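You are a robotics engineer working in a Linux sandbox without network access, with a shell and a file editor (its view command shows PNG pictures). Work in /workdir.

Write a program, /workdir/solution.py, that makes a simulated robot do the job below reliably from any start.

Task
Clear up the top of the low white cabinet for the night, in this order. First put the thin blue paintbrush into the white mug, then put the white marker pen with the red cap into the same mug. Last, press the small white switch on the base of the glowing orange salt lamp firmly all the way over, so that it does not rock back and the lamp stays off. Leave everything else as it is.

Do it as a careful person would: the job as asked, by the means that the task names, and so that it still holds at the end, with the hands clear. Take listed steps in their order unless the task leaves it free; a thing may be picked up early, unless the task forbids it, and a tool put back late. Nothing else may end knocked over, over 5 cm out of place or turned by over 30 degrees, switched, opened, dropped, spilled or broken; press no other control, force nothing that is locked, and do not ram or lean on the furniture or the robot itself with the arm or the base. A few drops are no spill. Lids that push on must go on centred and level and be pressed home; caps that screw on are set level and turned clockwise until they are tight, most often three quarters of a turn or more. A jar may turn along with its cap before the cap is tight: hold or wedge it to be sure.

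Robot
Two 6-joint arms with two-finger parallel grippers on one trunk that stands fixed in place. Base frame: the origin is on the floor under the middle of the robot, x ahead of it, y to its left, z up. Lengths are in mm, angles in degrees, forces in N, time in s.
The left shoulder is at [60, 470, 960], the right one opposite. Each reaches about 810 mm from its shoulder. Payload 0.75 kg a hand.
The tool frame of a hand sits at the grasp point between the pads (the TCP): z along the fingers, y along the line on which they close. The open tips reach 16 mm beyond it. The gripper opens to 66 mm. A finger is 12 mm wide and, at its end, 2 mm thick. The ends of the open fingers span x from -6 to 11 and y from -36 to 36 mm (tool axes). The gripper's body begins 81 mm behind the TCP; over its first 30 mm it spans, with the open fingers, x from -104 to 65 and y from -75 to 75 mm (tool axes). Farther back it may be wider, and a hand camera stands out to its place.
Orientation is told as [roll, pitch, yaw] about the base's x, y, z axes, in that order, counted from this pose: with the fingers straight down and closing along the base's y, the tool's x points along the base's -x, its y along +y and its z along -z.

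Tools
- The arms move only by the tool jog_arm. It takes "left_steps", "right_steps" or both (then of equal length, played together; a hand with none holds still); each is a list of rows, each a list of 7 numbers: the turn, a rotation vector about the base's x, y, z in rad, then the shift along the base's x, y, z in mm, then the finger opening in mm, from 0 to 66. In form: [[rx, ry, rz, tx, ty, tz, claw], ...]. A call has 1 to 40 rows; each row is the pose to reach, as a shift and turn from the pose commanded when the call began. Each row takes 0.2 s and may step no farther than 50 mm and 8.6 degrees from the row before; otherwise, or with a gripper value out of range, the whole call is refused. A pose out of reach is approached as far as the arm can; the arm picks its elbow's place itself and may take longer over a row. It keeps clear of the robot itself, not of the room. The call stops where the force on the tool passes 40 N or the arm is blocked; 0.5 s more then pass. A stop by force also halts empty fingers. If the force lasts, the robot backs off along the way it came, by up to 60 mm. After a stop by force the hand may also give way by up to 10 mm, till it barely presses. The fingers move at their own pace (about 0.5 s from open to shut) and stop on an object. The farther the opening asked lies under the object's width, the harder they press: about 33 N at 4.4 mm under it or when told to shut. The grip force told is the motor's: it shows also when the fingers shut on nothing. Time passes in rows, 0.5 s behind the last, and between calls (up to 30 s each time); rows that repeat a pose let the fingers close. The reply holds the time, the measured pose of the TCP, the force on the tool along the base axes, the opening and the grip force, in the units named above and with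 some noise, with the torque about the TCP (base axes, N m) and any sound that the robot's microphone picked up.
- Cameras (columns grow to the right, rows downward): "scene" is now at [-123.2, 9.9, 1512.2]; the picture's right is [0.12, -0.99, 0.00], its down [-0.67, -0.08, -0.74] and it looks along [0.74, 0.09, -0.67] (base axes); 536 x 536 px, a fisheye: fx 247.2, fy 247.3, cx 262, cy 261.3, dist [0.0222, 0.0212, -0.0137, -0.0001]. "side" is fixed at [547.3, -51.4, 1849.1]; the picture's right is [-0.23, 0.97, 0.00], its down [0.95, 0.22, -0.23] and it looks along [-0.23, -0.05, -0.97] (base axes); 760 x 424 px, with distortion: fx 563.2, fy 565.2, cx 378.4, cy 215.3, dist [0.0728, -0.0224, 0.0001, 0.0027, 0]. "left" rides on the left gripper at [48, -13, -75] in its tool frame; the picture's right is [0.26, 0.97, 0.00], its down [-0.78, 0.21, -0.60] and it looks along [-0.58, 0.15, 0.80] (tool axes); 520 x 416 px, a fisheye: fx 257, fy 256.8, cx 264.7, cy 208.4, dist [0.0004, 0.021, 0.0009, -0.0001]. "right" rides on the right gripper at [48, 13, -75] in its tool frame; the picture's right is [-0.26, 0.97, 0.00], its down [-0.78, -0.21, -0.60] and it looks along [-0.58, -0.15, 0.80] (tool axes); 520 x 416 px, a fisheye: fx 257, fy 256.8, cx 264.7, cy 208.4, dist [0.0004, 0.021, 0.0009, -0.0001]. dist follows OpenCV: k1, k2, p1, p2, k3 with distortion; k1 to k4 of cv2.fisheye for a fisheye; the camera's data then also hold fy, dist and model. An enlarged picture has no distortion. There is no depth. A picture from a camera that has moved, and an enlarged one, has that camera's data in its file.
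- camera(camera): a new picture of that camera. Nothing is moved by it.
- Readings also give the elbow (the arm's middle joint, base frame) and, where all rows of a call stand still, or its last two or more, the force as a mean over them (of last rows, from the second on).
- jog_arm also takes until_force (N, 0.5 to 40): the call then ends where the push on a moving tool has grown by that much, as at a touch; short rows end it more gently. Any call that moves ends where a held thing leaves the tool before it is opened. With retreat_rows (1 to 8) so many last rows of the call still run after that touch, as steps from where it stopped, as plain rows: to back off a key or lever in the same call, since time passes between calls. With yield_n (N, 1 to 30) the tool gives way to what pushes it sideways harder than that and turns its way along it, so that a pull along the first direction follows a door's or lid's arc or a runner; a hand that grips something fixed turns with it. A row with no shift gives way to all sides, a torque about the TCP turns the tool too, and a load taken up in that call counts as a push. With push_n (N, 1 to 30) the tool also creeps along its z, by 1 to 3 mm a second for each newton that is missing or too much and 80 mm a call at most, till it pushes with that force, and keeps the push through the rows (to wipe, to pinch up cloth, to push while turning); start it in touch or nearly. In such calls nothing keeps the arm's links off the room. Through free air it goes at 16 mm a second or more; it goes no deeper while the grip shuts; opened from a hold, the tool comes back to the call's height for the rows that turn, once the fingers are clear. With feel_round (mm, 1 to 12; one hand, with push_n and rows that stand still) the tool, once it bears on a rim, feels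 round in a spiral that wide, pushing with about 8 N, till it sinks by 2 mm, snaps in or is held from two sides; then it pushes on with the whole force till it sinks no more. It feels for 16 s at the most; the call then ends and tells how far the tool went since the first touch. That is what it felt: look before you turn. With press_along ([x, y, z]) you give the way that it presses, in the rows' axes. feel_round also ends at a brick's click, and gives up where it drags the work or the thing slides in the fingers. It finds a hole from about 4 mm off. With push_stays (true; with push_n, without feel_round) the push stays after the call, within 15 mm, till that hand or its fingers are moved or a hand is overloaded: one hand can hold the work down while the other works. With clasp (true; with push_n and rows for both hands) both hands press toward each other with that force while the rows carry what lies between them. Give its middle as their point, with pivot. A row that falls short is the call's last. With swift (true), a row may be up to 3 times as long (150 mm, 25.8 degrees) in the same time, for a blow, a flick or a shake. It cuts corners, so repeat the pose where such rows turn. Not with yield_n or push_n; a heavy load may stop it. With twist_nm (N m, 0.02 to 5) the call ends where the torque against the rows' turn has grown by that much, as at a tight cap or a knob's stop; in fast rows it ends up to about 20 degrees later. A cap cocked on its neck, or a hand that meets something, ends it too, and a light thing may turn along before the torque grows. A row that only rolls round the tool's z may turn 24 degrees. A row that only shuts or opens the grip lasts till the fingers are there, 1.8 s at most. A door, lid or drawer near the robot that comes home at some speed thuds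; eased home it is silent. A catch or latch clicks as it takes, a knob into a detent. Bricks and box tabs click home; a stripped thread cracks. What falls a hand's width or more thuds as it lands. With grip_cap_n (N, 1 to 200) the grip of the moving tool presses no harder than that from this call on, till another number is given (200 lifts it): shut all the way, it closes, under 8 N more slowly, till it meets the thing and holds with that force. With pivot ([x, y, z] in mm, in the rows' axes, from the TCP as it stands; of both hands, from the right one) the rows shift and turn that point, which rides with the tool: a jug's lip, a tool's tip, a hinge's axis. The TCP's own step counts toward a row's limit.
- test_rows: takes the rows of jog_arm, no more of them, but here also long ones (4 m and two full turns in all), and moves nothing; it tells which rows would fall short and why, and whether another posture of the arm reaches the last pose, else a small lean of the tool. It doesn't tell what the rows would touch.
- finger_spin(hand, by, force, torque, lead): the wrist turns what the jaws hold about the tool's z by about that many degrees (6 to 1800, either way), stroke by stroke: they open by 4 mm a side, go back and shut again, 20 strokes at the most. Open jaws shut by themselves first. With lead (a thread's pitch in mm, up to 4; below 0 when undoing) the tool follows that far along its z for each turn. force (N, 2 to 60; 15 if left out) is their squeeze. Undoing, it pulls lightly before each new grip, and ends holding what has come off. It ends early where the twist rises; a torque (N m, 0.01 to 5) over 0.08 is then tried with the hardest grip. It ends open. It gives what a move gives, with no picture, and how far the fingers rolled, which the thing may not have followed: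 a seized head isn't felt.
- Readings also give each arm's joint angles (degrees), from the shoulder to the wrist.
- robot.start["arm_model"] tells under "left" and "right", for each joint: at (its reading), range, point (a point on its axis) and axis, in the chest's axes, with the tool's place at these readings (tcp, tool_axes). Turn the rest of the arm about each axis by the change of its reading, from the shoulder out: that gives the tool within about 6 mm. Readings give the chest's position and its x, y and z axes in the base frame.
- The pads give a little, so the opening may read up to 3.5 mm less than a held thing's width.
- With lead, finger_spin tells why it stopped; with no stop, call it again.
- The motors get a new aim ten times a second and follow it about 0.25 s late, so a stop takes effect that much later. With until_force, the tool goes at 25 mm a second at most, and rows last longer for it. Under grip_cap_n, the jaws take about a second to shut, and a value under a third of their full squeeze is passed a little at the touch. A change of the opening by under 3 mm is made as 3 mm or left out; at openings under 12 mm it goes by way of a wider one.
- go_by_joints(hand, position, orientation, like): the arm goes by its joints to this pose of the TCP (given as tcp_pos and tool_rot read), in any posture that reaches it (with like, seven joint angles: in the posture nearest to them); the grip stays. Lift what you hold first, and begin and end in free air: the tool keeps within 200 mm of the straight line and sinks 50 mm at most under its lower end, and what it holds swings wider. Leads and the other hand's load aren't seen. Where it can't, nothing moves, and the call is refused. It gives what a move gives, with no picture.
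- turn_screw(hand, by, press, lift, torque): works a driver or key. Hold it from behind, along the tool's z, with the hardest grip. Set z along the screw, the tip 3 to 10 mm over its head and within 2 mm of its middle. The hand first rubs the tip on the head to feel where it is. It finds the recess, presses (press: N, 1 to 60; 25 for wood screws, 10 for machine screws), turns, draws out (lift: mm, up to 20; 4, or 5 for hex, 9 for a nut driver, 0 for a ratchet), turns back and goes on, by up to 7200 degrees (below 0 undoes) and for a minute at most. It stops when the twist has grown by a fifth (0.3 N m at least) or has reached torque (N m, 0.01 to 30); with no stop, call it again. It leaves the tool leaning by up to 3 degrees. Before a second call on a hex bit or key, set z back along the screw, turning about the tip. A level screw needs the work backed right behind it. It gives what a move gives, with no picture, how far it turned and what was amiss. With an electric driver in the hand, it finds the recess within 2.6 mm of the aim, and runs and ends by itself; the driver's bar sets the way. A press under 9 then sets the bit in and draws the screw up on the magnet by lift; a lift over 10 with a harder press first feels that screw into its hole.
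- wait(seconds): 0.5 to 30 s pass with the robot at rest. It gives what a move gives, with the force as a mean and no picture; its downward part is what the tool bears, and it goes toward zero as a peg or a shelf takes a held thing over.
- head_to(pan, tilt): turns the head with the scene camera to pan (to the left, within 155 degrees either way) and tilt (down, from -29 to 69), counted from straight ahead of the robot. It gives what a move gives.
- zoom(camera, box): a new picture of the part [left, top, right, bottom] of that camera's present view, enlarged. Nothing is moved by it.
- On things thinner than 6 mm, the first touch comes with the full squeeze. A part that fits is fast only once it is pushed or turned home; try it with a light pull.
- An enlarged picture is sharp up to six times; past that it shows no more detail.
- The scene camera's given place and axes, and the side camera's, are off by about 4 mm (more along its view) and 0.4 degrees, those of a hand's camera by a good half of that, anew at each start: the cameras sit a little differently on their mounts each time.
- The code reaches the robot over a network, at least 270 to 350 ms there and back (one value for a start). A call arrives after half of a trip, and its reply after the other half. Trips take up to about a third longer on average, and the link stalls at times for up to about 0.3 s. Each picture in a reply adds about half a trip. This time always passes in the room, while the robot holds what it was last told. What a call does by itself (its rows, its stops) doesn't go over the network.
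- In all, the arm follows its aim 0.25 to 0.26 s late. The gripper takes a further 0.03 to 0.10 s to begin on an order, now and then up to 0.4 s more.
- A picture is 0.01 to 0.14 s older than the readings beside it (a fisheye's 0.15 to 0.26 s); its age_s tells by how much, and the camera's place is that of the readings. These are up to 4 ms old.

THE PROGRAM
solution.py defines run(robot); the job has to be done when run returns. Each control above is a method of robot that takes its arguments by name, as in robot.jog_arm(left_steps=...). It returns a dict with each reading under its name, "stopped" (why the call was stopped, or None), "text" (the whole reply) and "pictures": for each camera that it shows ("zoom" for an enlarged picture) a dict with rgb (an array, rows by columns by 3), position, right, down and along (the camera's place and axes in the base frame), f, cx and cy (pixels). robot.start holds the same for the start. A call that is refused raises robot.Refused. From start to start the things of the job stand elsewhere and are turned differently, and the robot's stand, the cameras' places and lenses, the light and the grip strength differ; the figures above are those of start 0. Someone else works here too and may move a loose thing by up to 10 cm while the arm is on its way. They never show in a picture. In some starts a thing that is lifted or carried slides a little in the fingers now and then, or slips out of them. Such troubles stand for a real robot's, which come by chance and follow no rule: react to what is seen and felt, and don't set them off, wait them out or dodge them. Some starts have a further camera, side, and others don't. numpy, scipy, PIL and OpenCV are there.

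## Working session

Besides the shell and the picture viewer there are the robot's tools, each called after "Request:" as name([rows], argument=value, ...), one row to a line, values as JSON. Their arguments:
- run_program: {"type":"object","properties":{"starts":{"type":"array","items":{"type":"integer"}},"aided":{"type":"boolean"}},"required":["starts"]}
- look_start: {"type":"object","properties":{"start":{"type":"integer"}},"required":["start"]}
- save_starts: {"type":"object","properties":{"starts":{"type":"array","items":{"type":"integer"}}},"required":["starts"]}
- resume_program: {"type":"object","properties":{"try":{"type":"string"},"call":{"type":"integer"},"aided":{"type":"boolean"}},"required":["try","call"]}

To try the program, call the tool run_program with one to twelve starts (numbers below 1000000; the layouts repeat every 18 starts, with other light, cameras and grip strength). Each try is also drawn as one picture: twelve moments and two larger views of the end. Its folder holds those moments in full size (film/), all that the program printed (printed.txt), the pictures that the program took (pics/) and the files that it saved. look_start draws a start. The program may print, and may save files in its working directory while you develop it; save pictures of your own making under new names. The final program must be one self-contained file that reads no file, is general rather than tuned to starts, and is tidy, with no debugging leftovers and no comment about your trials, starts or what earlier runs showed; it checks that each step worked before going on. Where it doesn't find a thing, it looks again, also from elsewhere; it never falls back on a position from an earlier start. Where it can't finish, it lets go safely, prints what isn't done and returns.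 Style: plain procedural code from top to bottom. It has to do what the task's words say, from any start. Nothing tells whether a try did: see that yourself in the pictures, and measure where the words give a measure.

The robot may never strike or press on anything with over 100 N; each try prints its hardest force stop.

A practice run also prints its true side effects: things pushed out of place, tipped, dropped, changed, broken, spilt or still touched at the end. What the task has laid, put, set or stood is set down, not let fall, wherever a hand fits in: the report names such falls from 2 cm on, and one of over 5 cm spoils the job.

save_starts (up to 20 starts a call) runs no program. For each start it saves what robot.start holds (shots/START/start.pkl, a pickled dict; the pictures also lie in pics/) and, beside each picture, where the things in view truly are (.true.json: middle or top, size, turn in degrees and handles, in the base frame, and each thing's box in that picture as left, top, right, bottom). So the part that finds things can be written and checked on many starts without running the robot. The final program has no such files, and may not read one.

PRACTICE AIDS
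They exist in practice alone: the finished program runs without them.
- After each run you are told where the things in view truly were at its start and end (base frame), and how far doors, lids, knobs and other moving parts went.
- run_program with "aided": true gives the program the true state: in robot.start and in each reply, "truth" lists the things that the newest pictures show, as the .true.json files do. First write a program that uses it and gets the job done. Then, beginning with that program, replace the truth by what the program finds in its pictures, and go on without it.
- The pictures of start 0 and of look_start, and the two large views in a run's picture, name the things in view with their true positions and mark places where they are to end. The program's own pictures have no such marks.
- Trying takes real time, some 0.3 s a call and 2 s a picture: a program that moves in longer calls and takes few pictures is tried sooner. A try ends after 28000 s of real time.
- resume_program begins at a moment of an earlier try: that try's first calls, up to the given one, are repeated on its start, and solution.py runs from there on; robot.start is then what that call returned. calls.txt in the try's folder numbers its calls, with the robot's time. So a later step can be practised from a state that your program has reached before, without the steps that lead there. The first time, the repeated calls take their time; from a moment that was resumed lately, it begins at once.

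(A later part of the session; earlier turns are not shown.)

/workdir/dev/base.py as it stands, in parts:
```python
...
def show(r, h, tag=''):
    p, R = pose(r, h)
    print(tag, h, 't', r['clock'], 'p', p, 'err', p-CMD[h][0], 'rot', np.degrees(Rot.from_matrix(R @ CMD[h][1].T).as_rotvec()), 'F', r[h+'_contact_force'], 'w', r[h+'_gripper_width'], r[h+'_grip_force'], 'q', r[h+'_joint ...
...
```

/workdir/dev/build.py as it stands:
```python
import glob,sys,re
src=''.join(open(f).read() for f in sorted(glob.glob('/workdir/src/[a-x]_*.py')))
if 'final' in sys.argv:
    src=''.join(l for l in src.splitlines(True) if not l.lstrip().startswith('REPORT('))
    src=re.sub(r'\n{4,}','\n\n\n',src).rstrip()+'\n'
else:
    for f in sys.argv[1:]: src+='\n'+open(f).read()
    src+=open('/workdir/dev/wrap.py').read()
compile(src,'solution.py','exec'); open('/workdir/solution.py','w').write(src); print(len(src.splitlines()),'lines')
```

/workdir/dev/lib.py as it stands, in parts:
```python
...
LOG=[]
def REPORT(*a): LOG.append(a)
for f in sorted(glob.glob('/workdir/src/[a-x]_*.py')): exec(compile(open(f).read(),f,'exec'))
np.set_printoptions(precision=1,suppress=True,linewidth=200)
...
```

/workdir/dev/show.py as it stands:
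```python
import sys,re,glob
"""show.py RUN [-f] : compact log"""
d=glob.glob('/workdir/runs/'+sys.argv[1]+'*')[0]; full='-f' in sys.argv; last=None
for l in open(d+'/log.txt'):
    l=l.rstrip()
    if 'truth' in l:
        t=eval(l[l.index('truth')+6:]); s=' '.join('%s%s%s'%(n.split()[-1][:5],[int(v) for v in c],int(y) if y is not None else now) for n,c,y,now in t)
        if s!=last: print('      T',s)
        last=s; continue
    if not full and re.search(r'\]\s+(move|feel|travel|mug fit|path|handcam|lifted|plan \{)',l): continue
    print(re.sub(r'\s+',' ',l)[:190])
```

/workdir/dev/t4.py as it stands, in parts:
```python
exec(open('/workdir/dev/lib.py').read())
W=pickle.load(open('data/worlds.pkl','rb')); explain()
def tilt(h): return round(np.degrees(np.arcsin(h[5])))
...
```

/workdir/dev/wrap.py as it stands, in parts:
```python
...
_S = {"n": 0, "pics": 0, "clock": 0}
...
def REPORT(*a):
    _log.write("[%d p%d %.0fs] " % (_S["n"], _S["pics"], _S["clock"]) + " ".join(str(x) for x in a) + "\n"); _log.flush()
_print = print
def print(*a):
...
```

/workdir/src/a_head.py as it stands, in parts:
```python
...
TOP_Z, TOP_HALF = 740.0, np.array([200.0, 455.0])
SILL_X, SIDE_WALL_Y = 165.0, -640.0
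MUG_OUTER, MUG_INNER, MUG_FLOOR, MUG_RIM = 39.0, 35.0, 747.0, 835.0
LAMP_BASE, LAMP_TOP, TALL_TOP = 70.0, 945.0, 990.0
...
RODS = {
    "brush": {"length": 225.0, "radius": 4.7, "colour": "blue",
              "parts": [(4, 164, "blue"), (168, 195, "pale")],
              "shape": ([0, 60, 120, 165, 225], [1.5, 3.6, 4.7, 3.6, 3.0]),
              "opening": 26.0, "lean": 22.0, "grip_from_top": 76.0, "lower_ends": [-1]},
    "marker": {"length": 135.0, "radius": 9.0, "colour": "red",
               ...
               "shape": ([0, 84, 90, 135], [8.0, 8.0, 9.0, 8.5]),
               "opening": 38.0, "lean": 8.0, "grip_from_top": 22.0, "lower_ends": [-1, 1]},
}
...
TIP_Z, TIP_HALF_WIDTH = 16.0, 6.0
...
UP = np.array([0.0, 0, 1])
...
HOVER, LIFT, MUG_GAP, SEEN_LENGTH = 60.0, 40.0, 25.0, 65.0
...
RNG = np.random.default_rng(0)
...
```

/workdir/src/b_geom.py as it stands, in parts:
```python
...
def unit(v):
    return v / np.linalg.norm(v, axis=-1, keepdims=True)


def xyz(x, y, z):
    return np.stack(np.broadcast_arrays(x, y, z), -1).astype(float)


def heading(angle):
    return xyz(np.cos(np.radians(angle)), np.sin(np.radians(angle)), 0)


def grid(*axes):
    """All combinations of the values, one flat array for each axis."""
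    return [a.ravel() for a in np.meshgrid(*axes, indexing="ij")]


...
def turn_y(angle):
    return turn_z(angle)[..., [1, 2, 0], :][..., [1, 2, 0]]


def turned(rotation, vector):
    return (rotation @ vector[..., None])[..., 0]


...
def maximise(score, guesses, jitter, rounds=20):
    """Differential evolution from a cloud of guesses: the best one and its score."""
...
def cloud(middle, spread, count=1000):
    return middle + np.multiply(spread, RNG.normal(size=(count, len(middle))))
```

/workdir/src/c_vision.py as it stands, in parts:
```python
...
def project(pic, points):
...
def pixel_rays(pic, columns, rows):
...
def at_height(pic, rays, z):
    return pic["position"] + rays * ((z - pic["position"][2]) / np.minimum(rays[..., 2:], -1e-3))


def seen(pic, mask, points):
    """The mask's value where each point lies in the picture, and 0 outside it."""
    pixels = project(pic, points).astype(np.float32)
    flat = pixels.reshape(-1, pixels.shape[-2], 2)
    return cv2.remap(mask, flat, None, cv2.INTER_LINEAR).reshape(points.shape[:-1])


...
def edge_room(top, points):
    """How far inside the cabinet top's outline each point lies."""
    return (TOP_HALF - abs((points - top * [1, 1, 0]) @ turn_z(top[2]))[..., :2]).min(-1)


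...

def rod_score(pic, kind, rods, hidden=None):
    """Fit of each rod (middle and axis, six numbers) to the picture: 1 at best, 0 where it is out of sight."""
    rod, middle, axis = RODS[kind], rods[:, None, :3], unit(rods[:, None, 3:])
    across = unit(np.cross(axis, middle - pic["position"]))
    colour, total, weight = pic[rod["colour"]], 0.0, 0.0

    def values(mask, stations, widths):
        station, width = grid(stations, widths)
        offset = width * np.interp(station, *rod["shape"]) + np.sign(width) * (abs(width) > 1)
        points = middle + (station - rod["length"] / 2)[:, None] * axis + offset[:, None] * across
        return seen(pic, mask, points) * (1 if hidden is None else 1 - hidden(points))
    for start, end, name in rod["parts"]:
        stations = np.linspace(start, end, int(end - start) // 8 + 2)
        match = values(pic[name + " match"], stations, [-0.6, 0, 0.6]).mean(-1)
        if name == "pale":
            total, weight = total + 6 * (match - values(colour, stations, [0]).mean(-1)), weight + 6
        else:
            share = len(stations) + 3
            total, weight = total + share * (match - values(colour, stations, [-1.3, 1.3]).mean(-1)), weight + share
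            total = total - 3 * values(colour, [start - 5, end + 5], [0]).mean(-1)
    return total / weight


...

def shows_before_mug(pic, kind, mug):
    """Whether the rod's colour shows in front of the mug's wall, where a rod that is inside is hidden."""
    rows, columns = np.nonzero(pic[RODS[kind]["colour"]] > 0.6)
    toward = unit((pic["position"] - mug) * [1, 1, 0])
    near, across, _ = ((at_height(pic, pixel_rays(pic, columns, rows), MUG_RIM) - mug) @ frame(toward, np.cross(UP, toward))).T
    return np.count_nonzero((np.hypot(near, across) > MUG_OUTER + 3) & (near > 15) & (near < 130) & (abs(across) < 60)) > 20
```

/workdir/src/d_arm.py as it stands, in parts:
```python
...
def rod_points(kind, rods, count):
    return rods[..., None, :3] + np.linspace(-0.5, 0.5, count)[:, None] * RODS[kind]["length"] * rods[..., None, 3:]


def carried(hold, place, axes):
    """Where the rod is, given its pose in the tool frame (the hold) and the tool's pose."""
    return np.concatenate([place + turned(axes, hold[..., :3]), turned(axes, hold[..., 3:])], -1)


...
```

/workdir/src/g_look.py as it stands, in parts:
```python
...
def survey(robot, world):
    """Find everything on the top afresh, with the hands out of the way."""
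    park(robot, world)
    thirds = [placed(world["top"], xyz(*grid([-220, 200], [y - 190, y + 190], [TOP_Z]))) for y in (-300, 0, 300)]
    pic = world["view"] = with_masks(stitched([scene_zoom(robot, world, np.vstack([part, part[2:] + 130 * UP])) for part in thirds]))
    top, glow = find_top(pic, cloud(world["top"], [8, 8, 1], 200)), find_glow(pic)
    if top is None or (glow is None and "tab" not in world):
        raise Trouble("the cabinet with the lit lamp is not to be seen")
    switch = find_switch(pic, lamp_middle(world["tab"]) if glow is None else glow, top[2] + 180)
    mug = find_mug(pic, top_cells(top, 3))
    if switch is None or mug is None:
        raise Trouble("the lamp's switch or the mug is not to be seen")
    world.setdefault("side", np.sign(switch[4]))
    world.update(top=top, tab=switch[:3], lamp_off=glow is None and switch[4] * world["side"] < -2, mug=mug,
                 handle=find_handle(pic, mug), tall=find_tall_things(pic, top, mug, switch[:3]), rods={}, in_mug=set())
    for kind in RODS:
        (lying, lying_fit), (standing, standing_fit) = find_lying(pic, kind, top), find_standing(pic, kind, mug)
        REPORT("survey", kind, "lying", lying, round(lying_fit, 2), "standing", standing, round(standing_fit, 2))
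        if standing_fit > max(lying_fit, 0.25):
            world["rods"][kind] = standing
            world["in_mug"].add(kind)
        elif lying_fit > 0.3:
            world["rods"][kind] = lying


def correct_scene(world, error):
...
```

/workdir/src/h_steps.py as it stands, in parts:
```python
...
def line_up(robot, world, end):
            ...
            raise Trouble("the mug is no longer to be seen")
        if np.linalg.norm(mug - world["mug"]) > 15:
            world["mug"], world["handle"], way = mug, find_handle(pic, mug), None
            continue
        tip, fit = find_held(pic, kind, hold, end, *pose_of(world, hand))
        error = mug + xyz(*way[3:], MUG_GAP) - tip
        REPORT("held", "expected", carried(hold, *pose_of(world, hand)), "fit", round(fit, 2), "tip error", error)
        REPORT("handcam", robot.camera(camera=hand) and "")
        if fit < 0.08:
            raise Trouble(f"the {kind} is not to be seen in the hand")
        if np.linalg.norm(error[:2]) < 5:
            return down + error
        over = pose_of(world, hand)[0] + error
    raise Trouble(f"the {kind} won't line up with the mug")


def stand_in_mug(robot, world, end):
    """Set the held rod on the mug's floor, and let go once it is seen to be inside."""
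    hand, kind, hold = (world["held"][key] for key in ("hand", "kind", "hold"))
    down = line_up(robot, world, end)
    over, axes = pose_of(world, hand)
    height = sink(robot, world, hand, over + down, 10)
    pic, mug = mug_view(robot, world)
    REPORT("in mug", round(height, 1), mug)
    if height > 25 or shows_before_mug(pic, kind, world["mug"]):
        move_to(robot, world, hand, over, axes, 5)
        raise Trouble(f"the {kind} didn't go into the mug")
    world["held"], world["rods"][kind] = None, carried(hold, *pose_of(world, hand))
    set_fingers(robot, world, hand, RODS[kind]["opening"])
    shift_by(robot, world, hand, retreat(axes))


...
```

Request:
run_program(starts=[0,1], aided=true)

```text
start 0: the program ran to its end; ended at 274 s after 188 calls; force stops 0; side effects: none; picture: runs/012_start0/film.png
truly, at the start (base frame, mm): art brush middle [488.0, 260.0, 745.0], turned -61.0 degrees; mug middle [460.0, -401.0, 787.0], turned -22.0 degrees; marker pen middle [454.0, -117.0, 749.0], turned 166.0 degrees; lamp switch middle [470.0, 25.0, 764.0], slid to 5.0 (shut -5.0, open 5.0); salt lamp middle [539.0, 20.0, 840.0], turned 90.0 degrees; salt lamp cord middle [643.0, 209.0, 755.0]; lid middle [640.0, -260.0, 950.0], turned 90.0 degrees; salt lamp plug middle [738.0, 260.0, 860.0], turned -90.0 degrees
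truly, at the end (base frame, mm): art brush middle [438.0, -428.0, 841.0], turned -81.0 degrees; mug middle [460.0, -401.0, 787.0], turned -22.0 degrees; marker pen middle [442.0, -387.0, 815.0], turned -19.0 degrees; lamp switch middle [470.0, 15.0, 764.0], slid to -5.0 (shut -5.0, open 5.0)
truly, parts that move: lamp switch slides from -5 (shut) to 5 (open) mm: 5 at the start, -5 to 5 on the way, -5 at the end; left cabinet door turns from 0 (shut) to 105 (open) degrees: 0 at the start, 0 to 0 on the way, 0 at the end; spray bottle trigger turns from 0 (shut) to 20 (open) degrees: -0 at the start, -0 to -0 on the way, -0 at the end; right cabinet door turns from 0 (shut) to 105 (open) degrees: 0 at the start, 0 to 0 on the way, 0 at the end
left: []
calls 188 pics 39 sim 273 s real 222 s

start 1: the program ran to its end; ended at 263 s after 180 calls; force stops 0; side effects: none; picture: runs/012_start1/film.png
truly, at the start (base frame, mm): art brush middle [468.0, 324.0, 745.0], turned -105.0 degrees; mug middle [593.0, -187.0, 787.0], turned 147.0 degrees; marker pen middle [524.0, -43.0, 749.0], turned 99.0 degrees; lamp switch middle [570.0, 25.0, 764.0], slid to 5.0 (shut -5.0, open 5.0); salt lamp middle [639.0, 20.0, 840.0], turned 90.0 degrees; lid middle [740.0, -260.0, 950.0], turned 90.0 degrees
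truly, at the end (base frame, mm): art brush middle [639.0, -208.0, 840.0], turned -20.0 degrees; mug middle [593.0, -187.0, 787.0], turned 147.0 degrees; marker pen middle [591.0, -206.0, 814.0], turned 44.0 degrees; lamp switch middle [570.0, 25.0, 764.0], slid to 5.0 (shut -5.0, open 5.0)
truly, parts that move: lamp switch slides from -5 (shut) to 5 (open) mm: 5 at the start, 5 to 5 on the way, 5 at the end; left cabinet door turns from 0 (shut) to 105 (open) degrees: 0 at the start, 0 to 0 on the way, 0 at the end; right cabinet door turns from 0 (shut) to 105 (open) degrees: 0 at the start, 0 to 0 on the way, 0 at the end; spray bottle trigger turns from 0 (shut) to 20 (open) degrees: -0 at the start, -0 to -0 on the way, -0 at the end
the brush lies where no hand can take it safely
the brush lies where no hand can take it safely
the brush lies where no hand can take it safely
the brush lies where no hand can take it safely
the brush lies where no hand can take it safely
left: ['brush', 'switch']
calls 180 pics 42 sim 250 s real 228 s
```

```bash
cd /workdir; python3 dev/show.py 012_start0 | cut -c1-170; echo; python3 dev/show.py 012_start1 | sed -n '/way/,$p' | cut -c1-170 | head -48
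```

```text
      T brush[488, 260, 745]-61 mug[460, -401, 787]-22 pen[454, -117, 749]166 switc[470, 25, 764]5.0
[9 p5 12s] switch [463.47 23.69 180.13 0. -5. ] 0.88
[9 p5 12s] survey brush lying [478.17 261.48 744.7 0.5 -0.87 0. ] 0.9 standing [ 395.65 -386.76 837.44 -0.55 -0.21 0.8 ] -0.06
[9 p5 12s] survey marker lying [ 450.08 -114.62 749. -0.97 0.25 0. ] 0.69 standing [ 437.69 -383.1 813.71 0.15 -0.02 -0.99] 0.05
[9 p5 12s] plans brush [14.35 14.28 0.59 0.59 0.58 0.59]
[12 p6 26s] look brush [488.92 258.67 742.68 0.46 -0.89 0.01] 0.86
[12 p6 26s] error [10.9 -2.72 0. ] 2.2
[14 p7 28s] look brush [488.25 260.83 742.36 0.46 -0.89 0.03] 0.92
[14 p7 28s] error [-0.67 2.15 0. ] 0.1
[27 p7 42s] grip brush height 0.6 width 7.0
      T brush[372, 90, 745]-89 mug[460, -401, 787]-22 pen[454, -117, 749]166 switc[470, 25, 764]5.0
[45 p10 71s] switch [471.63 20.91 179.63 0. -4.96] 0.88
[45 p10 71s] survey brush lying [374.08 91.34 744.7 0.02 -1. 0. ] 0.78 standing [ 405.6 -388.4 837.85 -0.55 -0.21 0.81] -0.06
[45 p10 71s] survey marker lying [ 459.54 -117.59 749. -0.97 0.26 0. ] 0.69 standing [ 464.98 -384.25 808.23 -0.2 0.37 -0.91] 0.05
[45 p10 71s] plans brush [0.16 0.15]
[48 p11 83s] look brush [372.97 88.41 740.04 0.02 -1. 0.05] 0.77
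[48 p11 83s] error [-1.11 -2.88 0. ] 0.0
[52 p12 87s] look brush [373.35 87.98 740.24 0.02 -1. 0.08] 0.82
[52 p12 87s] error [ 0.19 -0.36 0. ] 0.3
[62 p12 98s] grip brush height 3.2 width 7.6
[63 p12 100s] way [-75.46 18.06 0.11 0.33 -1.21] 0.12
      T brush[453, -423, 970]-84 mug[460, -401, 787]-22 pen[454, -117, 749]166 switc[470, 25, 764]5.0
[66 p13 110s] mug moved [0.01 0.19 0. ]
[66 p13 110s] held errors [-2.25 0.66 4.53 0.92 0.69 0.06 -0.49 -0.55]
[66 p13 110s] held expected [ 449.04 -425.59 968.06 0.08 -0.29 0.95] fit 0.33 tip error [-3.83 -5.24 -4.11]
      T brush[452, -423, 969]-84 mug[460, -401, 787]-22 pen[454, -117, 749]166 switc[470, 25, 764]5.0
      T brush[450, -429, 966]-85 mug[460, -401, 787]-22 pen[454, -117, 749]166 switc[470, 25, 764]5.0
[69 p15 112s] mug moved [1.03 2.18 0. ]
[69 p15 112s] held errors [ 0.63 -0.13 4.95 3.13 -0.04 0.65 -1.16 -0.24]
[69 p15 112s] held expected [ 446.14 -431.64 963.76 0.08 -0.29 0.95] fit 0.32 tip error [-3.53 5.44 3.81]
      T brush[445, -423, 970]-85 mug[460, -401, 787]-22 pen[454, -117, 749]166 switc[470, 25, 764]5.0
[72 p17 114s] mug moved [0.82 1.32 0. ]
[72 p17 114s] held errors [-2.29 0.73 5.69 1.56 -0.15 -0.05 -0.44 0.37]
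[72 p17 114s] held expected [ 441.42 -426.13 967.17 0.08 -0.3 0.95] fit 0.32 tip error [ 4.14 -4.99 -2.83]
      T brush[450, -429, 966]-85 mug[460, -401, 787]-22 pen[454, -117, 749]166 switc[470, 25, 764]5.0
[75 p19 116s] mug moved [0.47 0.51 0. ]
[75 p19 116s] held errors [-1.75 0.68 4.09 2.13 0.11 -0.12 -0.51 -0.32]
[75 p19 116s] held expected [ 446.45 -431.28 964.97 0.07 -0.31 0.95] fit 0.33 tip error [-1.33 -0.09 -0.3 ]
      T brush[444, -416, 855]-83 mug[460, -401, 787]-22 pen[454, -117, 749]166 switc[470, 25, 764]5.0
[98 p21 138s] in mug 2.3 [ 439.35 -387.38 835. ]
      T brush[447, -426, 840]-80 mug[460, -401, 787]-22 pen[454, -117, 749]166 switc[470, 25, 764]5.0
[104 p24 149s] switch [472.64 18.57 179.5 0. -4.64] 0.89
[104 p24 149s] survey brush lying [ 543.4 -507.08 744.7 0.59 -0.81 0. ] 0.89 standing [ 442.52 -426.26 854.27 -0.25 -0.17 0.95] 0.9
[104 p24 149s] survey marker lying [ 457.99 -120.2 749. -0.96 0.27 0. ] 0.68 standing [ 446.39 -387.29 814.32 -0.03 -0.06 -1. ] 0.05
[104 p24 149s] plans marker [0.16 0.17 0.53 0.51]
[107 p25 163s] look marker [ 458.54 -127.67 749.73 -0.97 0.26 -0. ] 0.88
[107 p25 163s] error [ 0.39 -8.04 0. ] 0.7
[110 p26 166s] look marker [ 457.84 -126.7 746.46 -0.97 0.25 0.01] 0.74
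[110 p26 166s] error [-0.89 0.21 0. ] 0.9
[122 p26 179s] grip marker height -0.6 width 19.2
[123 p26 180s] way [-84.98 5.8 4.92 2.55 3.05] 0.2
      T brush[447, -426, 840]-80 mug[460, -401, 787]-22 pen[452, -397, 926]-48 switc[470, 25, 764]5.0
[127 p27 196s] mug moved [0.58 0.37 0. ]
[127 p27 196s] held errors [ -5.37 -7.23 -16.2 6.37 -0.37 0.94 -8.7 -3.32]
[127 p27 196s] held expected [ 450.28 -401.59 927.61 0.09 -0.09 0.99] fit 0.33 tip error [-1.87 2.79 8.21]
      T brush[438, -428, 841]-81 mug[460, -401, 787]-22 pen[444, -391, 815]-53 switc[470, 25, 764]5.0
[151 p29 219s] in mug -5.0 None
      T brush[438, -428, 841]-81 mug[460, -401, 787]-22 pen[442, -387, 815]-19 switc[470, 25, 764]5.0
[157 p32 229s] switch [472.92 10.39 179.68 0. -4.31] 0.89
[157 p32 229s] survey brush lying [ 534.69 -517.8 744.7 0.58 -0.82 0. ] 0.82 standing [ 434.37 -435.26 854.39 -0.25 -0.17 0.95] 0.85
[157 p32 229s] survey marker lying [ 491.16 -423.62 749. 0.82 -0.57 0. ] 0.45 standing [ 434.39 -388.63 812.5 0.22 -0.09 0.97] 0.56
[157 p32 229s] switch plan (np.float64(0.032693853168091556), 'left', np.float64(45.0))
[160 p33 240s] switch [471.48 18.67 178.23 -5.74 -4.6 ] 0.87
[162 p34 242s] switch [472.65 20.7 177.59 -5.05 -3.73] 0.81
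[172 p35 252s] switch touch 4.9
[177 p35 257s] TEXT jog_arm ['heard: click']
      T brush[438, -428, 841]-81 mug[460, -401, 787]-22 pen[442, -387, 815]-19 switc[470, 15, 764]-5.0
[183 p36 262s] switch pushed
[188 p39 273s] switch [470.79 20.34 179.34 0. 4.97] 0.92
[188 p39 273s] survey brush lying [ 534.21 -506.74 744.7 0.58 -0.82 0. ] 0.81 standing [ 434.81 -424.85 854.43 -0.26 -0.14 0.95] 0.82
[188 p39 273s] survey marker lying [ 490.65 -413.57 749. 0.82 -0.57 0. ] 0.45 standing [ 434.99 -376.86 811.85 0.24 -0.14 0.96] 0.55
[188 p39 273s] PRINT left: []

[71 p12 111s] way [-15.46 18.86 0.13 1.34 -0.35] 0.11
      T brush[640, -210, 966]-21 mug[593, -187, 787]147 pen[524, -43, 749]99 switc[570, 25, 764]5.0
[76 p13 121s] mug moved [0.88 0.22 0. ]
[76 p13 121s] held errors [ 1.45 -0.7 -4.41 -2.26 -0.54 1.4 0.08 -0.57]
[76 p13 121s] held expected [ 641.67 -211.37 968.52 0.31 -0.09 0.95] fit 0.33 tip error [ 8.55 -1.3 -2.45]
      T brush[649, -212, 962]-21 mug[593, -187, 787]147 pen[524, -43, 749]99 switc[570, 25, 764]5.0
[79 p15 124s] mug moved [0.6 0.2 0. ]
[79 p15 124s] held errors [ 4.19 0.07 -0.35 -3.69 0.21 1.69 0.32 -0.26]
[79 p15 124s] held expected [ 650.19 -213.7 965.73 0.31 -0.09 0.95] fit 0.33 tip error [ 2.59 0.37 -4.24]
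      T brush[649, -212, 963]-21 mug[593, -187, 787]147 pen[524, -43, 749]99 switc[570, 25, 764]5.0
      T brush[637, -209, 855]-21 mug[593, -187, 787]147 pen[524, -43, 749]99 switc[570, 25, 764]5.0
[100 p17 145s] in mug 9.4 [ 606.5 -198.54 835. ]
      T brush[638, -209, 840]-19 mug[593, -187, 787]147 pen[524, -43, 749]99 switc[570, 25, 764]5.0
[106 p20 156s] switch [570.7 17.43 179.55 0. -4.59] 0.93
[106 p20 156s] survey brush lying [ 789.43 -254.38 744.7 0.95 -0.3 -0. ] 0.78 standing [ 630.7 -210.51 859.24 -0.07 -0.01 1. ] 0.89
[106 p20 156s] survey marker lying [523.1 -47.83 749. -0.14 0.99 0. ] 0.87 standing [ 615.54 -220.07 811.46 -0.14 0.26 -0.96] 0.12
[106 p20 156s] plans marker [1.65 2.03 0.6 0.78 1.6 1.59 1.53 1.5 0.88 0.84 1.11 1.11]
[109 p21 173s] look marker [521.06 -38.21 750.75 -0.21 0.98 0.05] 0.81
[109 p21 173s] error [ 1.19 10.25 0. ] 4.1
[111 p22 175s] look marker [519.73 -38.84 751.13 -0.19 0.98 0.06] 0.8
[111 p22 175s] error [-2.13 -0.76 0. ] 1.0
[125 p22 191s] grip marker height 5.0 width 15.6
[126 p22 193s] way [ 62.65 3.95 4.69 -10.02 -4.54] 0.35
      T brush[638, -209, 840]-19 mug[593, -187, 787]147 pen[592, -180, 934]-78 switc[570, 25, 764]5.0
[130 p23 207s] mug moved [1.31 1.53 0. ]
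[130 p23 207s] held errors [ 3.87 0.63 -1.89 7.04 -0.72 -0.12 -1.14 0.09]
[130 p23 207s] held expected [ 593.35 -186.82 927.45 0.04 -0.1 -0.99] fit 0.53 tip error [ -2.12 -12.82 1.62]
      T brush[638, -209, 840]-19 mug[593, -187, 787]147 pen[592, -180, 933]-78 switc[570, 25, 764]5.0
      T brush[638, -209, 840]-19 mug[593, -187, 787]147 pen[589, -194, 936]-79 switc[570, 25, 764]5.0
[134 p25 210s] mug moved [-0.8 -0.02 0. ]
[134 p25 210s] held errors [ 1.94 0.26 -0.5 10.09 -0.62 -0.35 -0.91 -0.5 ]
[134 p25 210s] held expected [ 590.37 -200.27 929.93 0.04 -0.1 -0.99] fit 0.53 tip error [-0.27 -0.02 -1.6 ]
      T brush[638, -209, 840]-19 mug[593, -187, 787]147 pen[589, -194, 936]-80 switc[570, 25, 764]5.0
      T brush[639, -208, 840]-20 mug[593, -187, 787]147 pen[590, -200, 815]-79 switc[570, 25, 764]5.0
[162 p27 239s] in mug -7.8 [ 606.42 -186.74 835. ]
      T brush[639, -208, 840]-20 mug[593, -187, 787]147 pen[591, -206, 814]44 switc[570, 25, 764]5.0
[168 p30 250s] switch [571.04 27.38 179.78 0. -4.54] 0.94
[168 p30 250s] survey brush lying [ 790.99 -242.96 744.7 0.95 -0.3 -0. ] 0.84 standing [ 632.45 -199.31 859.24 -0.07 -0.02 1. ] 0.81
[168 p30 250s] survey marker lying [ 705.53 -231.8 749. 0.97 -0.25 -0. ] 0.08 standing [ 609.34 -203.51 811.6 0.28 -0.08 -0.96] 0.43
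[168 p30 250s] plans brush [12.69 13.94]
[168 p30 250s] PRINT the brush lies where no hand can take it safely
[171 p33 250s] switch [570.99 27.55 179.64 0. -4.43] 0.94
[171 p33 250s] survey brush lying [ 790.89 -242.85 744.7 0.95 -0.3 0. ] 0.84 standing [ 632.42 -199.23 859.25 -0.06 -0.02 1. ] 0.81
[171 p33 250s] survey marker lying [ 691.26 -227.64 749. 0.97 -0.26 -0. ] 0.09 standing [ 609.25 -203.46 811.61 0.28 -0.08 -0.96] 0.43
[171 p33 250s] plans brush [12.81 14.08]
[171 p33 250s] PRINT the brush lies where no hand can take it safely
[174 p36 250s] switch [571.06 27.41 179.71 0. -4.47] 0.94
[174 p36 250s] survey brush lying [ 790.99 -242.94 744.7 0.95 -0.3 -0. ] 0.84 standing [ 632.29 -199.11 859.18 -0.07 -0.02 1. ] 0.82
```

```bash
cd /workdir; python3 - <<'E'
s=open('src/c_vision.py').read()
a=s.index('def rod_score'); b=s.index('def shows_before_mug')
s=s[:a]+'''def behind_mug(pic, mug, points):
    """Whether the mug's wall hides each point."""
    entry, last = (at_height(pic, points - pic["position"], MUG_RIM) - mug)[..., :2], (points - mug)[..., :2]
    share = np.clip((entry * (entry - last)).sum(-1) / (((entry - last) ** 2).sum(-1) + 1e-9), 0, 1)
    nearest = np.linalg.norm(entry + share[..., None] * (last - entry), axis=-1)
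    farthest = np.maximum(np.linalg.norm(entry, axis=-1), np.linalg.norm(last, axis=-1))
    return (points[..., 2] < MUG_RIM) & (nearest < MUG_OUTER) & (farthest > MUG_INNER)


def rod_score(pic, kind, rods, mug=None, span=(0, np.inf)):
    """Fit of each rod (middle and axis, six numbers) to the picture: 1 at best, 0 where it is out of sight.

    Only the span counts, which is measured from the tail.  What the mug hides must not show.
    """
    rod, middle, axis = RODS[kind], rods[:, None, :3], unit(rods[:, None, 3:])
    across = unit(np.cross(axis, middle - pic["position"]))
    colour, total, weight = pic[rod["colour"]], 0.0, 0.0

    def mean(mask, stations, widths, if_hidden=0):
        station, width = grid(stations, widths)
        offset = width * np.interp(station, *rod["shape"]) + np.sign(width) * (abs(width) > 1)
        points = middle + (station - rod["length"] / 2)[:, None] * axis + offset[:, None] * across
        values = seen(pic, mask, points)
        if mug is not None:
            values = np.where(behind_mug(pic, mug, points), if_hidden * np.maximum(values, 0), values)
        return values.mean(-1)
    for start, end, name in rod["parts"]:
        first, last = max(start, span[0]), min(end, span[1])
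        if first >= last:
            continue
        stations = np.linspace(first, last, int(last - first) // 8 + 2)
        if name == "pale":
            total = total + 6 * (mean(pic["pale match"], stations, [-0.6, 0, 0.6]) - mean(colour, stations, [0]))
            weight += 6
        else:
            match = mean(pic[name + " match"], stations, [-0.6, 0, 0.6], -1) - mean(colour, stations, [-1.3, 1.3])
            ends = [station for station, cut in ((start - 5, first > start), (end + 5, last < end)) if not cut]
            total = total + (len(stations) + 3) * match - 3 * mean(colour, ends, [0])
            weight += len(stations) + 3
    return total / weight


def find_lying(pic, kind, top, mug=None, slack=0.0):
    """The rod as it lies on the top, and the fit.  Slack allows for a hand camera's doubtful height and tilt."""
    rod = RODS[kind]
    level = TOP_Z + rod["radius"]
    rows, columns = np.nonzero(pic[rod["colour"]] > 0.6)
    points = at_height(pic, pixel_rays(pic, columns, rows), level)
    points = points[edge_room(top, points) > -40]
    if len(points) < 20:
        return None, 0.0
    first, second = points[RNG.integers(len(points), size=(2, 4000))]
    axes = unit(second - first + cloud(np.zeros(3), [0.1, 0.1, 0], len(first)))
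    guesses = np.hstack([first + axes * RNG.uniform(-0.5, 0.5, (len(first), 1)) * rod["length"], axes])

    def score(rods):
        return (rod_score(pic, kind, rods, mug) - 0.02 * (((rods[:, 2] - level) / 4) ** 2 + (unit(rods[:, 3:])[:, 2] / 0.06) ** 2)
                + np.minimum(edge_room(top, rods[:, :3]) + 20, 0) / 50)
    best, fit = maximise(score, guesses, [2, 2, 2 * slack, 0.02, 0.02, 0.02 * slack], 30)
    return np.append(best[:3], unit(best[3:])), fit


def find_standing(pic, kind, mug):
    """The rod as it stands in the mug, where it most likely leans from wall to wall, and the fit."""
    room = MUG_INNER - RODS[kind]["radius"]

    def rods_from(spots, end):
        spots = spots.reshape(-1, 2, 2)
        spots = spots * np.minimum(1, (room + 4) / np.linalg.norm(spots, axis=-1, keepdims=True))
        foot = xyz(*(mug[:2] + spots[:, 0]).T, MUG_FLOOR)
        rising = unit(xyz(*(mug[:2] + spots[:, 1]).T, MUG_RIM) - foot)
        return np.hstack([foot + rising * RODS[kind]["length"] / 2, -end * rising])

    def score(rods):
        slant = np.hypot(rods[:, 3], rods[:, 4]) / abs(rods[:, 5]) * (MUG_RIM - MUG_FLOOR) / (2 * room)
        return rod_score(pic, kind, rods, mug) + RODS[kind]["top-heavy"] * (np.minimum(slant, 1) - 1)
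    fits = []
    for end in (-1, 1):
        spots, fit = maximise(lambda s: score(rods_from(s, end)), cloud(np.zeros(4), room, 3000), 2)
        fits.append((rods_from(spots, end)[0], fit))
    return max(fits, key=lambda pair: pair[1])


def find_held(pic, kind, hold, end, place, axes):
    """The lower tip of the held rod, which may have turned or slid a little in the fingers, and the fit."""
    length, pads = RODS[kind]["length"], TIP_Z * UP
    span = (0, SEEN_LENGTH) if end < 0 else (length - SEEN_LENGTH, length)

    def rods_from(errors):
        pivot, middle = turn_y(7 * errors[:, 0]), hold[:3] + 4 * errors[:, 1:2] * hold[3:]
        holds = np.hstack([pads + turned(pivot, middle - pads), turned(pivot, hold[3:])])
        return carried(holds, place + [10, 10, 3] * errors[:, 2:5], Rotation.from_rotvec(np.radians(3 * errors[:, 5:])).as_matrix() @ axes)
    errors, fit = maximise(lambda e: rod_score(pic, kind, rods_from(e), span=span) - 0.01 * (e ** 2).sum(-1),
                           cloud(np.zeros(8), 1.3, 8000), 0.15, 40)
    rod = rods_from(errors[None])[0]
    REPORT("    held errors", errors * [7, 4, 10, 10, 3, 3, 3, 3], MARK("held", pic, rod_points(kind, rod, 10), rod_points(kind, carried(hold, place, axes), 10)))
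    return rod[:3] + end * length / 2 * rod[3:], fit


'''+s[b:]
open('src/c_vision.py','w').write(s)
s=open('src/a_head.py').read()
s=s.replace('39.0, 35.0, 747.0, 835.0','39.0, 35.0, 750.0, 835.0')
s=s.replace('"lower_ends": [-1]}','"lower_ends": [-1], "top-heavy": 0.4}').replace('"lower_ends": [-1, 1]}','"lower_ends": [-1, 1], "top-heavy": 0.0}')
open('src/a_head.py','w').write(s)
s=open('src/g_look.py').read()
s=s.replace('find_lying(pic, kind, top), find','find_lying(pic, kind, top, mug), find')
s=s.replace('''            world["rods"][kind] = lying
''','''            world["rods"][kind] = lying
    REPORT(MARK("survey", pic, np.vstack([mug] + [rod_points(k, r, 8) for k, r in world["rods"].items()]), mug + 37 * heading(np.arange(0, 360, 30))))
''')
open('src/g_look.py','w').write(s)
s=open('src/h_steps.py').read()
s=s.replace('''        if np.linalg.norm(error[:2]) < 5:
            return down + error''','''        if np.linalg.norm(error[:2]) < 7:
            return down + error''').replace('over + down, 10)','over + down, 20)').replace('if fit < 0.08:','if fit < 0.25:')
open('src/h_steps.py','w').write(s)
s=open('dev/wrap.py').read()
s=s.replace('_print = print','''def MARK(name, pic, *sets):
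    im = np.ascontiguousarray(pic["rgb"][..., ::-1])
    for pts, col in zip(sets, [(0, 255, 0), (255, 0, 255), (0, 255, 255)]):
        for u, v in project(pic, np.reshape(pts, (-1, 3))):
            if abs(u) < 5000 and abs(v) < 5000: cv2.circle(im, (int(round(u * 4)), int(round(v * 4))), 6, col, -1, shift=2)
    cv2.imwrite("m%03d_%s.png" % (_S["n"], name), im)
    _pickle.dump({k: v for k, v in pic.items() if k == "rgb" or np.ndim(v) < 2}, open("m%03d_%s.pkl" % (_S["n"], name), "wb"))
    return ""
_print = print''')
open('dev/wrap.py','w').write(s)
s=open('dev/lib.py').read()
s=s.replace('def REPORT(*a): LOG.append(a)','def REPORT(*a): LOG.append(a)\ndef MARK(*a): return ""')
open('dev/lib.py','w').write(s)
E
python3 dev/build.py
```

```text
1146 lines
```

Request:
run_program(starts=[1,2,3,9], aided=true)

```text
start 1: the program ran to its end; ended at 346 s after 227 calls; force stops 0; side effects: none; picture: runs/013_start1/film.png
truly, at the start (base frame, mm): art brush middle [468.0, 324.0, 745.0], turned -105.0 degrees; mug middle [593.0, -187.0, 787.0], turned 147.0 degrees; marker pen middle [524.0, -43.0, 749.0], turned 99.0 degrees; lamp switch middle [570.0, 25.0, 764.0], slid to 5.0 (shut -5.0, open 5.0); salt lamp middle [639.0, 20.0, 840.0], turned 90.0 degrees; lid middle [740.0, -260.0, 950.0], turned 90.0 degrees
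truly, at the end (base frame, mm): art brush middle [637.0, -213.0, 840.0], turned -22.0 degrees; mug middle [593.0, -187.0, 787.0], turned 147.0 degrees; marker pen middle [599.0, -183.0, 814.0], turned 44.0 degrees; lamp switch middle [570.0, 15.0, 764.0], slid to -5.0 (shut -5.0, open 5.0)
truly, parts that move: lamp switch slides from -5 (shut) to 5 (open) mm: 5 at the start, -5 to 5 on the way, -5 at the end; left cabinet door turns from 0 (shut) to 105 (open) degrees: 0 at the start, 0 to 0 on the way, 0 at the end; right cabinet door turns from 0 (shut) to 105 (open) degrees: 0 at the start, 0 to 0 on the way, 0 at the end; spray bottle trigger turns from 0 (shut) to 20 (open) degrees: -0 at the start, -0 to -0 on the way, -0 at the end
left: []
calls 227 pics 45 sim 344 s real 294 s

start 2: the program ran to its end; ended at 487 s after 304 calls; force stops 0; side effects: none; picture: runs/013_start2/film.png
truly, at the start (base frame, mm): art brush middle [611.0, 215.0, 745.0], turned 83.0 degrees; mug middle [597.0, -214.0, 787.0], turned 74.0 degrees; marker pen middle [514.0, -98.0, 749.0], turned -10.0 degrees; lamp switch middle [570.0, 25.0, 764.0], slid to 5.0 (shut -5.0, open 5.0); lid middle [740.0, -260.0, 950.0], turned 90.0 degrees; salt lamp middle [639.0, 20.0, 840.0], turned 90.0 degrees; water bottle middle [740.0, -260.0, 846.0], turned 90.0 degrees; spray bottle middle [720.0, -380.0, 875.0], turned 150.0 degrees; spray bottle trigger middle [752.0, -398.0, 965.0], turned to -0.0 degrees (shut 0.0, open 20.0)
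truly, at the end (base frame, mm): art brush middle [625.0, -230.0, 839.0], turned 3.0 degrees; mug middle [597.0, -214.0, 787.0], turned 74.0 degrees; marker pen middle [583.0, -251.0, 814.0], turned 39.0 degrees; lamp switch middle [570.0, 22.0, 764.0], slid to 0.5 (shut -5.0, open 5.0)
truly, parts that move: lamp switch slides from -5 (shut) to 5 (open) mm: 5 at the start, 0.5 to 5 on the way, 0.5 at the end; spray bottle trigger turns from 0 (shut) to 20 (open) degrees: -0 at the start, -0 to -0 on the way, -0 at the end; left cabinet door turns from 0 (shut) to 105 (open) degrees: 0 at the start, 0 to 0 on the way, 0 at the end; right cabinet door turns from 0 (shut) to 105 (open) degrees: 0 at the start, 0 to 0 on the way, 0 at the end
left: ['switch']
calls 304 pics 62 sim 487 s real 380 s

start 3: the program ran to its end; ended at 288 s after 194 calls; force stops 0; side effects: none; picture: runs/013_start3/film.png
truly, at the start (base frame, mm): art brush middle [324.0, 152.0, 745.0], turned 97.0 degrees; mug middle [344.0, -378.0, 787.0], turned -156.0 degrees; marker pen middle [381.0, -214.0, 749.0], turned 17.0 degrees; lamp switch middle [420.0, -25.0, 764.0], slid to 5.0 (shut -5.0, open 5.0); salt lamp middle [489.0, -30.0, 840.0], turned 90.0 degrees; lid middle [590.0, -310.0, 950.0], turned 90.0 degrees; spray bottle middle [570.0, -430.0, 875.0], turned 150.0 degrees; water bottle middle [590.0, -310.0, 846.0], turned 90.0 degrees; salt lamp cord middle [593.0, 159.0, 755.0]; salt lamp plug middle [688.0, 210.0, 860.0], turned -90.0 degrees
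truly, at the end (base frame, mm): art brush middle [381.0, -397.0, 840.0], turned -63.0 degrees; mug middle [344.0, -378.0, 787.0], turned -156.0 degrees; marker pen middle [360.0, -361.0, 809.0], turned 55.0 degrees; lamp switch middle [420.0, -39.0, 764.0], slid to -5.0 (shut -5.0, open 5.0); spray bottle trigger middle [602.0, -448.0, 965.0], turned to -0.0 degrees (shut 0.0, open 20.0); lid middle [590.0, -310.0, 950.0], turned 90.0 degrees; spray bottle middle [570.0, -430.0, 875.0], turned 150.0 degrees
truly, parts that move: lamp switch slides from -5 (shut) to 5 (open) mm: 5 at the start, -5 to 5 on the way, -5 at the end; left cabinet door turns from 0 (shut) to 105 (open) degrees: 0 at the start, 0 to 0 on the way, 0 at the end; spray bottle trigger turns from 0 (shut) to 20 (open) degrees: -0 at the start, -0 to -0 on the way, -0 at the end; right cabinet door turns from 0 (shut) to 105 (open) degrees: 0 at the start, 0 to 0 on the way, 0 at the end
left: []
calls 194 pics 37 sim 286 s real 257 s

start 9: the program ran to its end; ended at 373 s after 243 calls; force stops 0; side effects: none; picture: runs/013_start9/film.png
truly, at the start (base frame, mm): art brush middle [272.0, 185.0, 745.0], turned -28.0 degrees; mug middle [732.0, -167.0, 787.0], turned 106.0 degrees; marker pen middle [561.0, -1.0, 749.0], turned 39.0 degrees; lamp switch middle [456.0, 138.0, 764.0], slid to 5.0 (shut -5.0, open 5.0); salt lamp middle [508.0, 183.0, 840.0], turned 135.0 degrees; salt lamp cord middle [449.0, 390.0, 755.0]; salt lamp plug middle [479.0, 494.0, 860.0], turned -45.0 degrees
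truly, at the end (base frame, mm): art brush middle [754.0, -155.0, 840.0], turned 67.0 degrees; mug middle [732.0, -167.0, 787.0], turned 106.0 degrees; marker pen middle [725.0, -189.0, 814.0], turned 32.0 degrees; lamp switch middle [463.0, 131.0, 764.0], slid to -5.0 (shut -5.0, open 5.0); salt lamp plug middle [479.0, 494.0, 860.0], turned -45.0 degrees; salt lamp cord middle [449.0, 390.0, 755.0]
truly, parts that move: lamp switch slides from -5 (shut) to 5 (open) mm: 5 at the start, -5 to 5 on the way, -5 at the end; left cabinet door turns from 0 (shut) to 105 (open) degrees: 0 at the start, 0 to 0 on the way, 0 at the end; right cabinet door turns from 0 (shut) to 105 (open) degrees: 0 at the start, 0 to 0 on the way, 0 at the end; spray bottle trigger turns from 0 (shut) to 20 (open) degrees: -0 at the start, -0 to -0 on the way, -0 at the end
the marker didn't go into the mug
left: []
calls 243 pics 41 sim 372 s real 316 s
```

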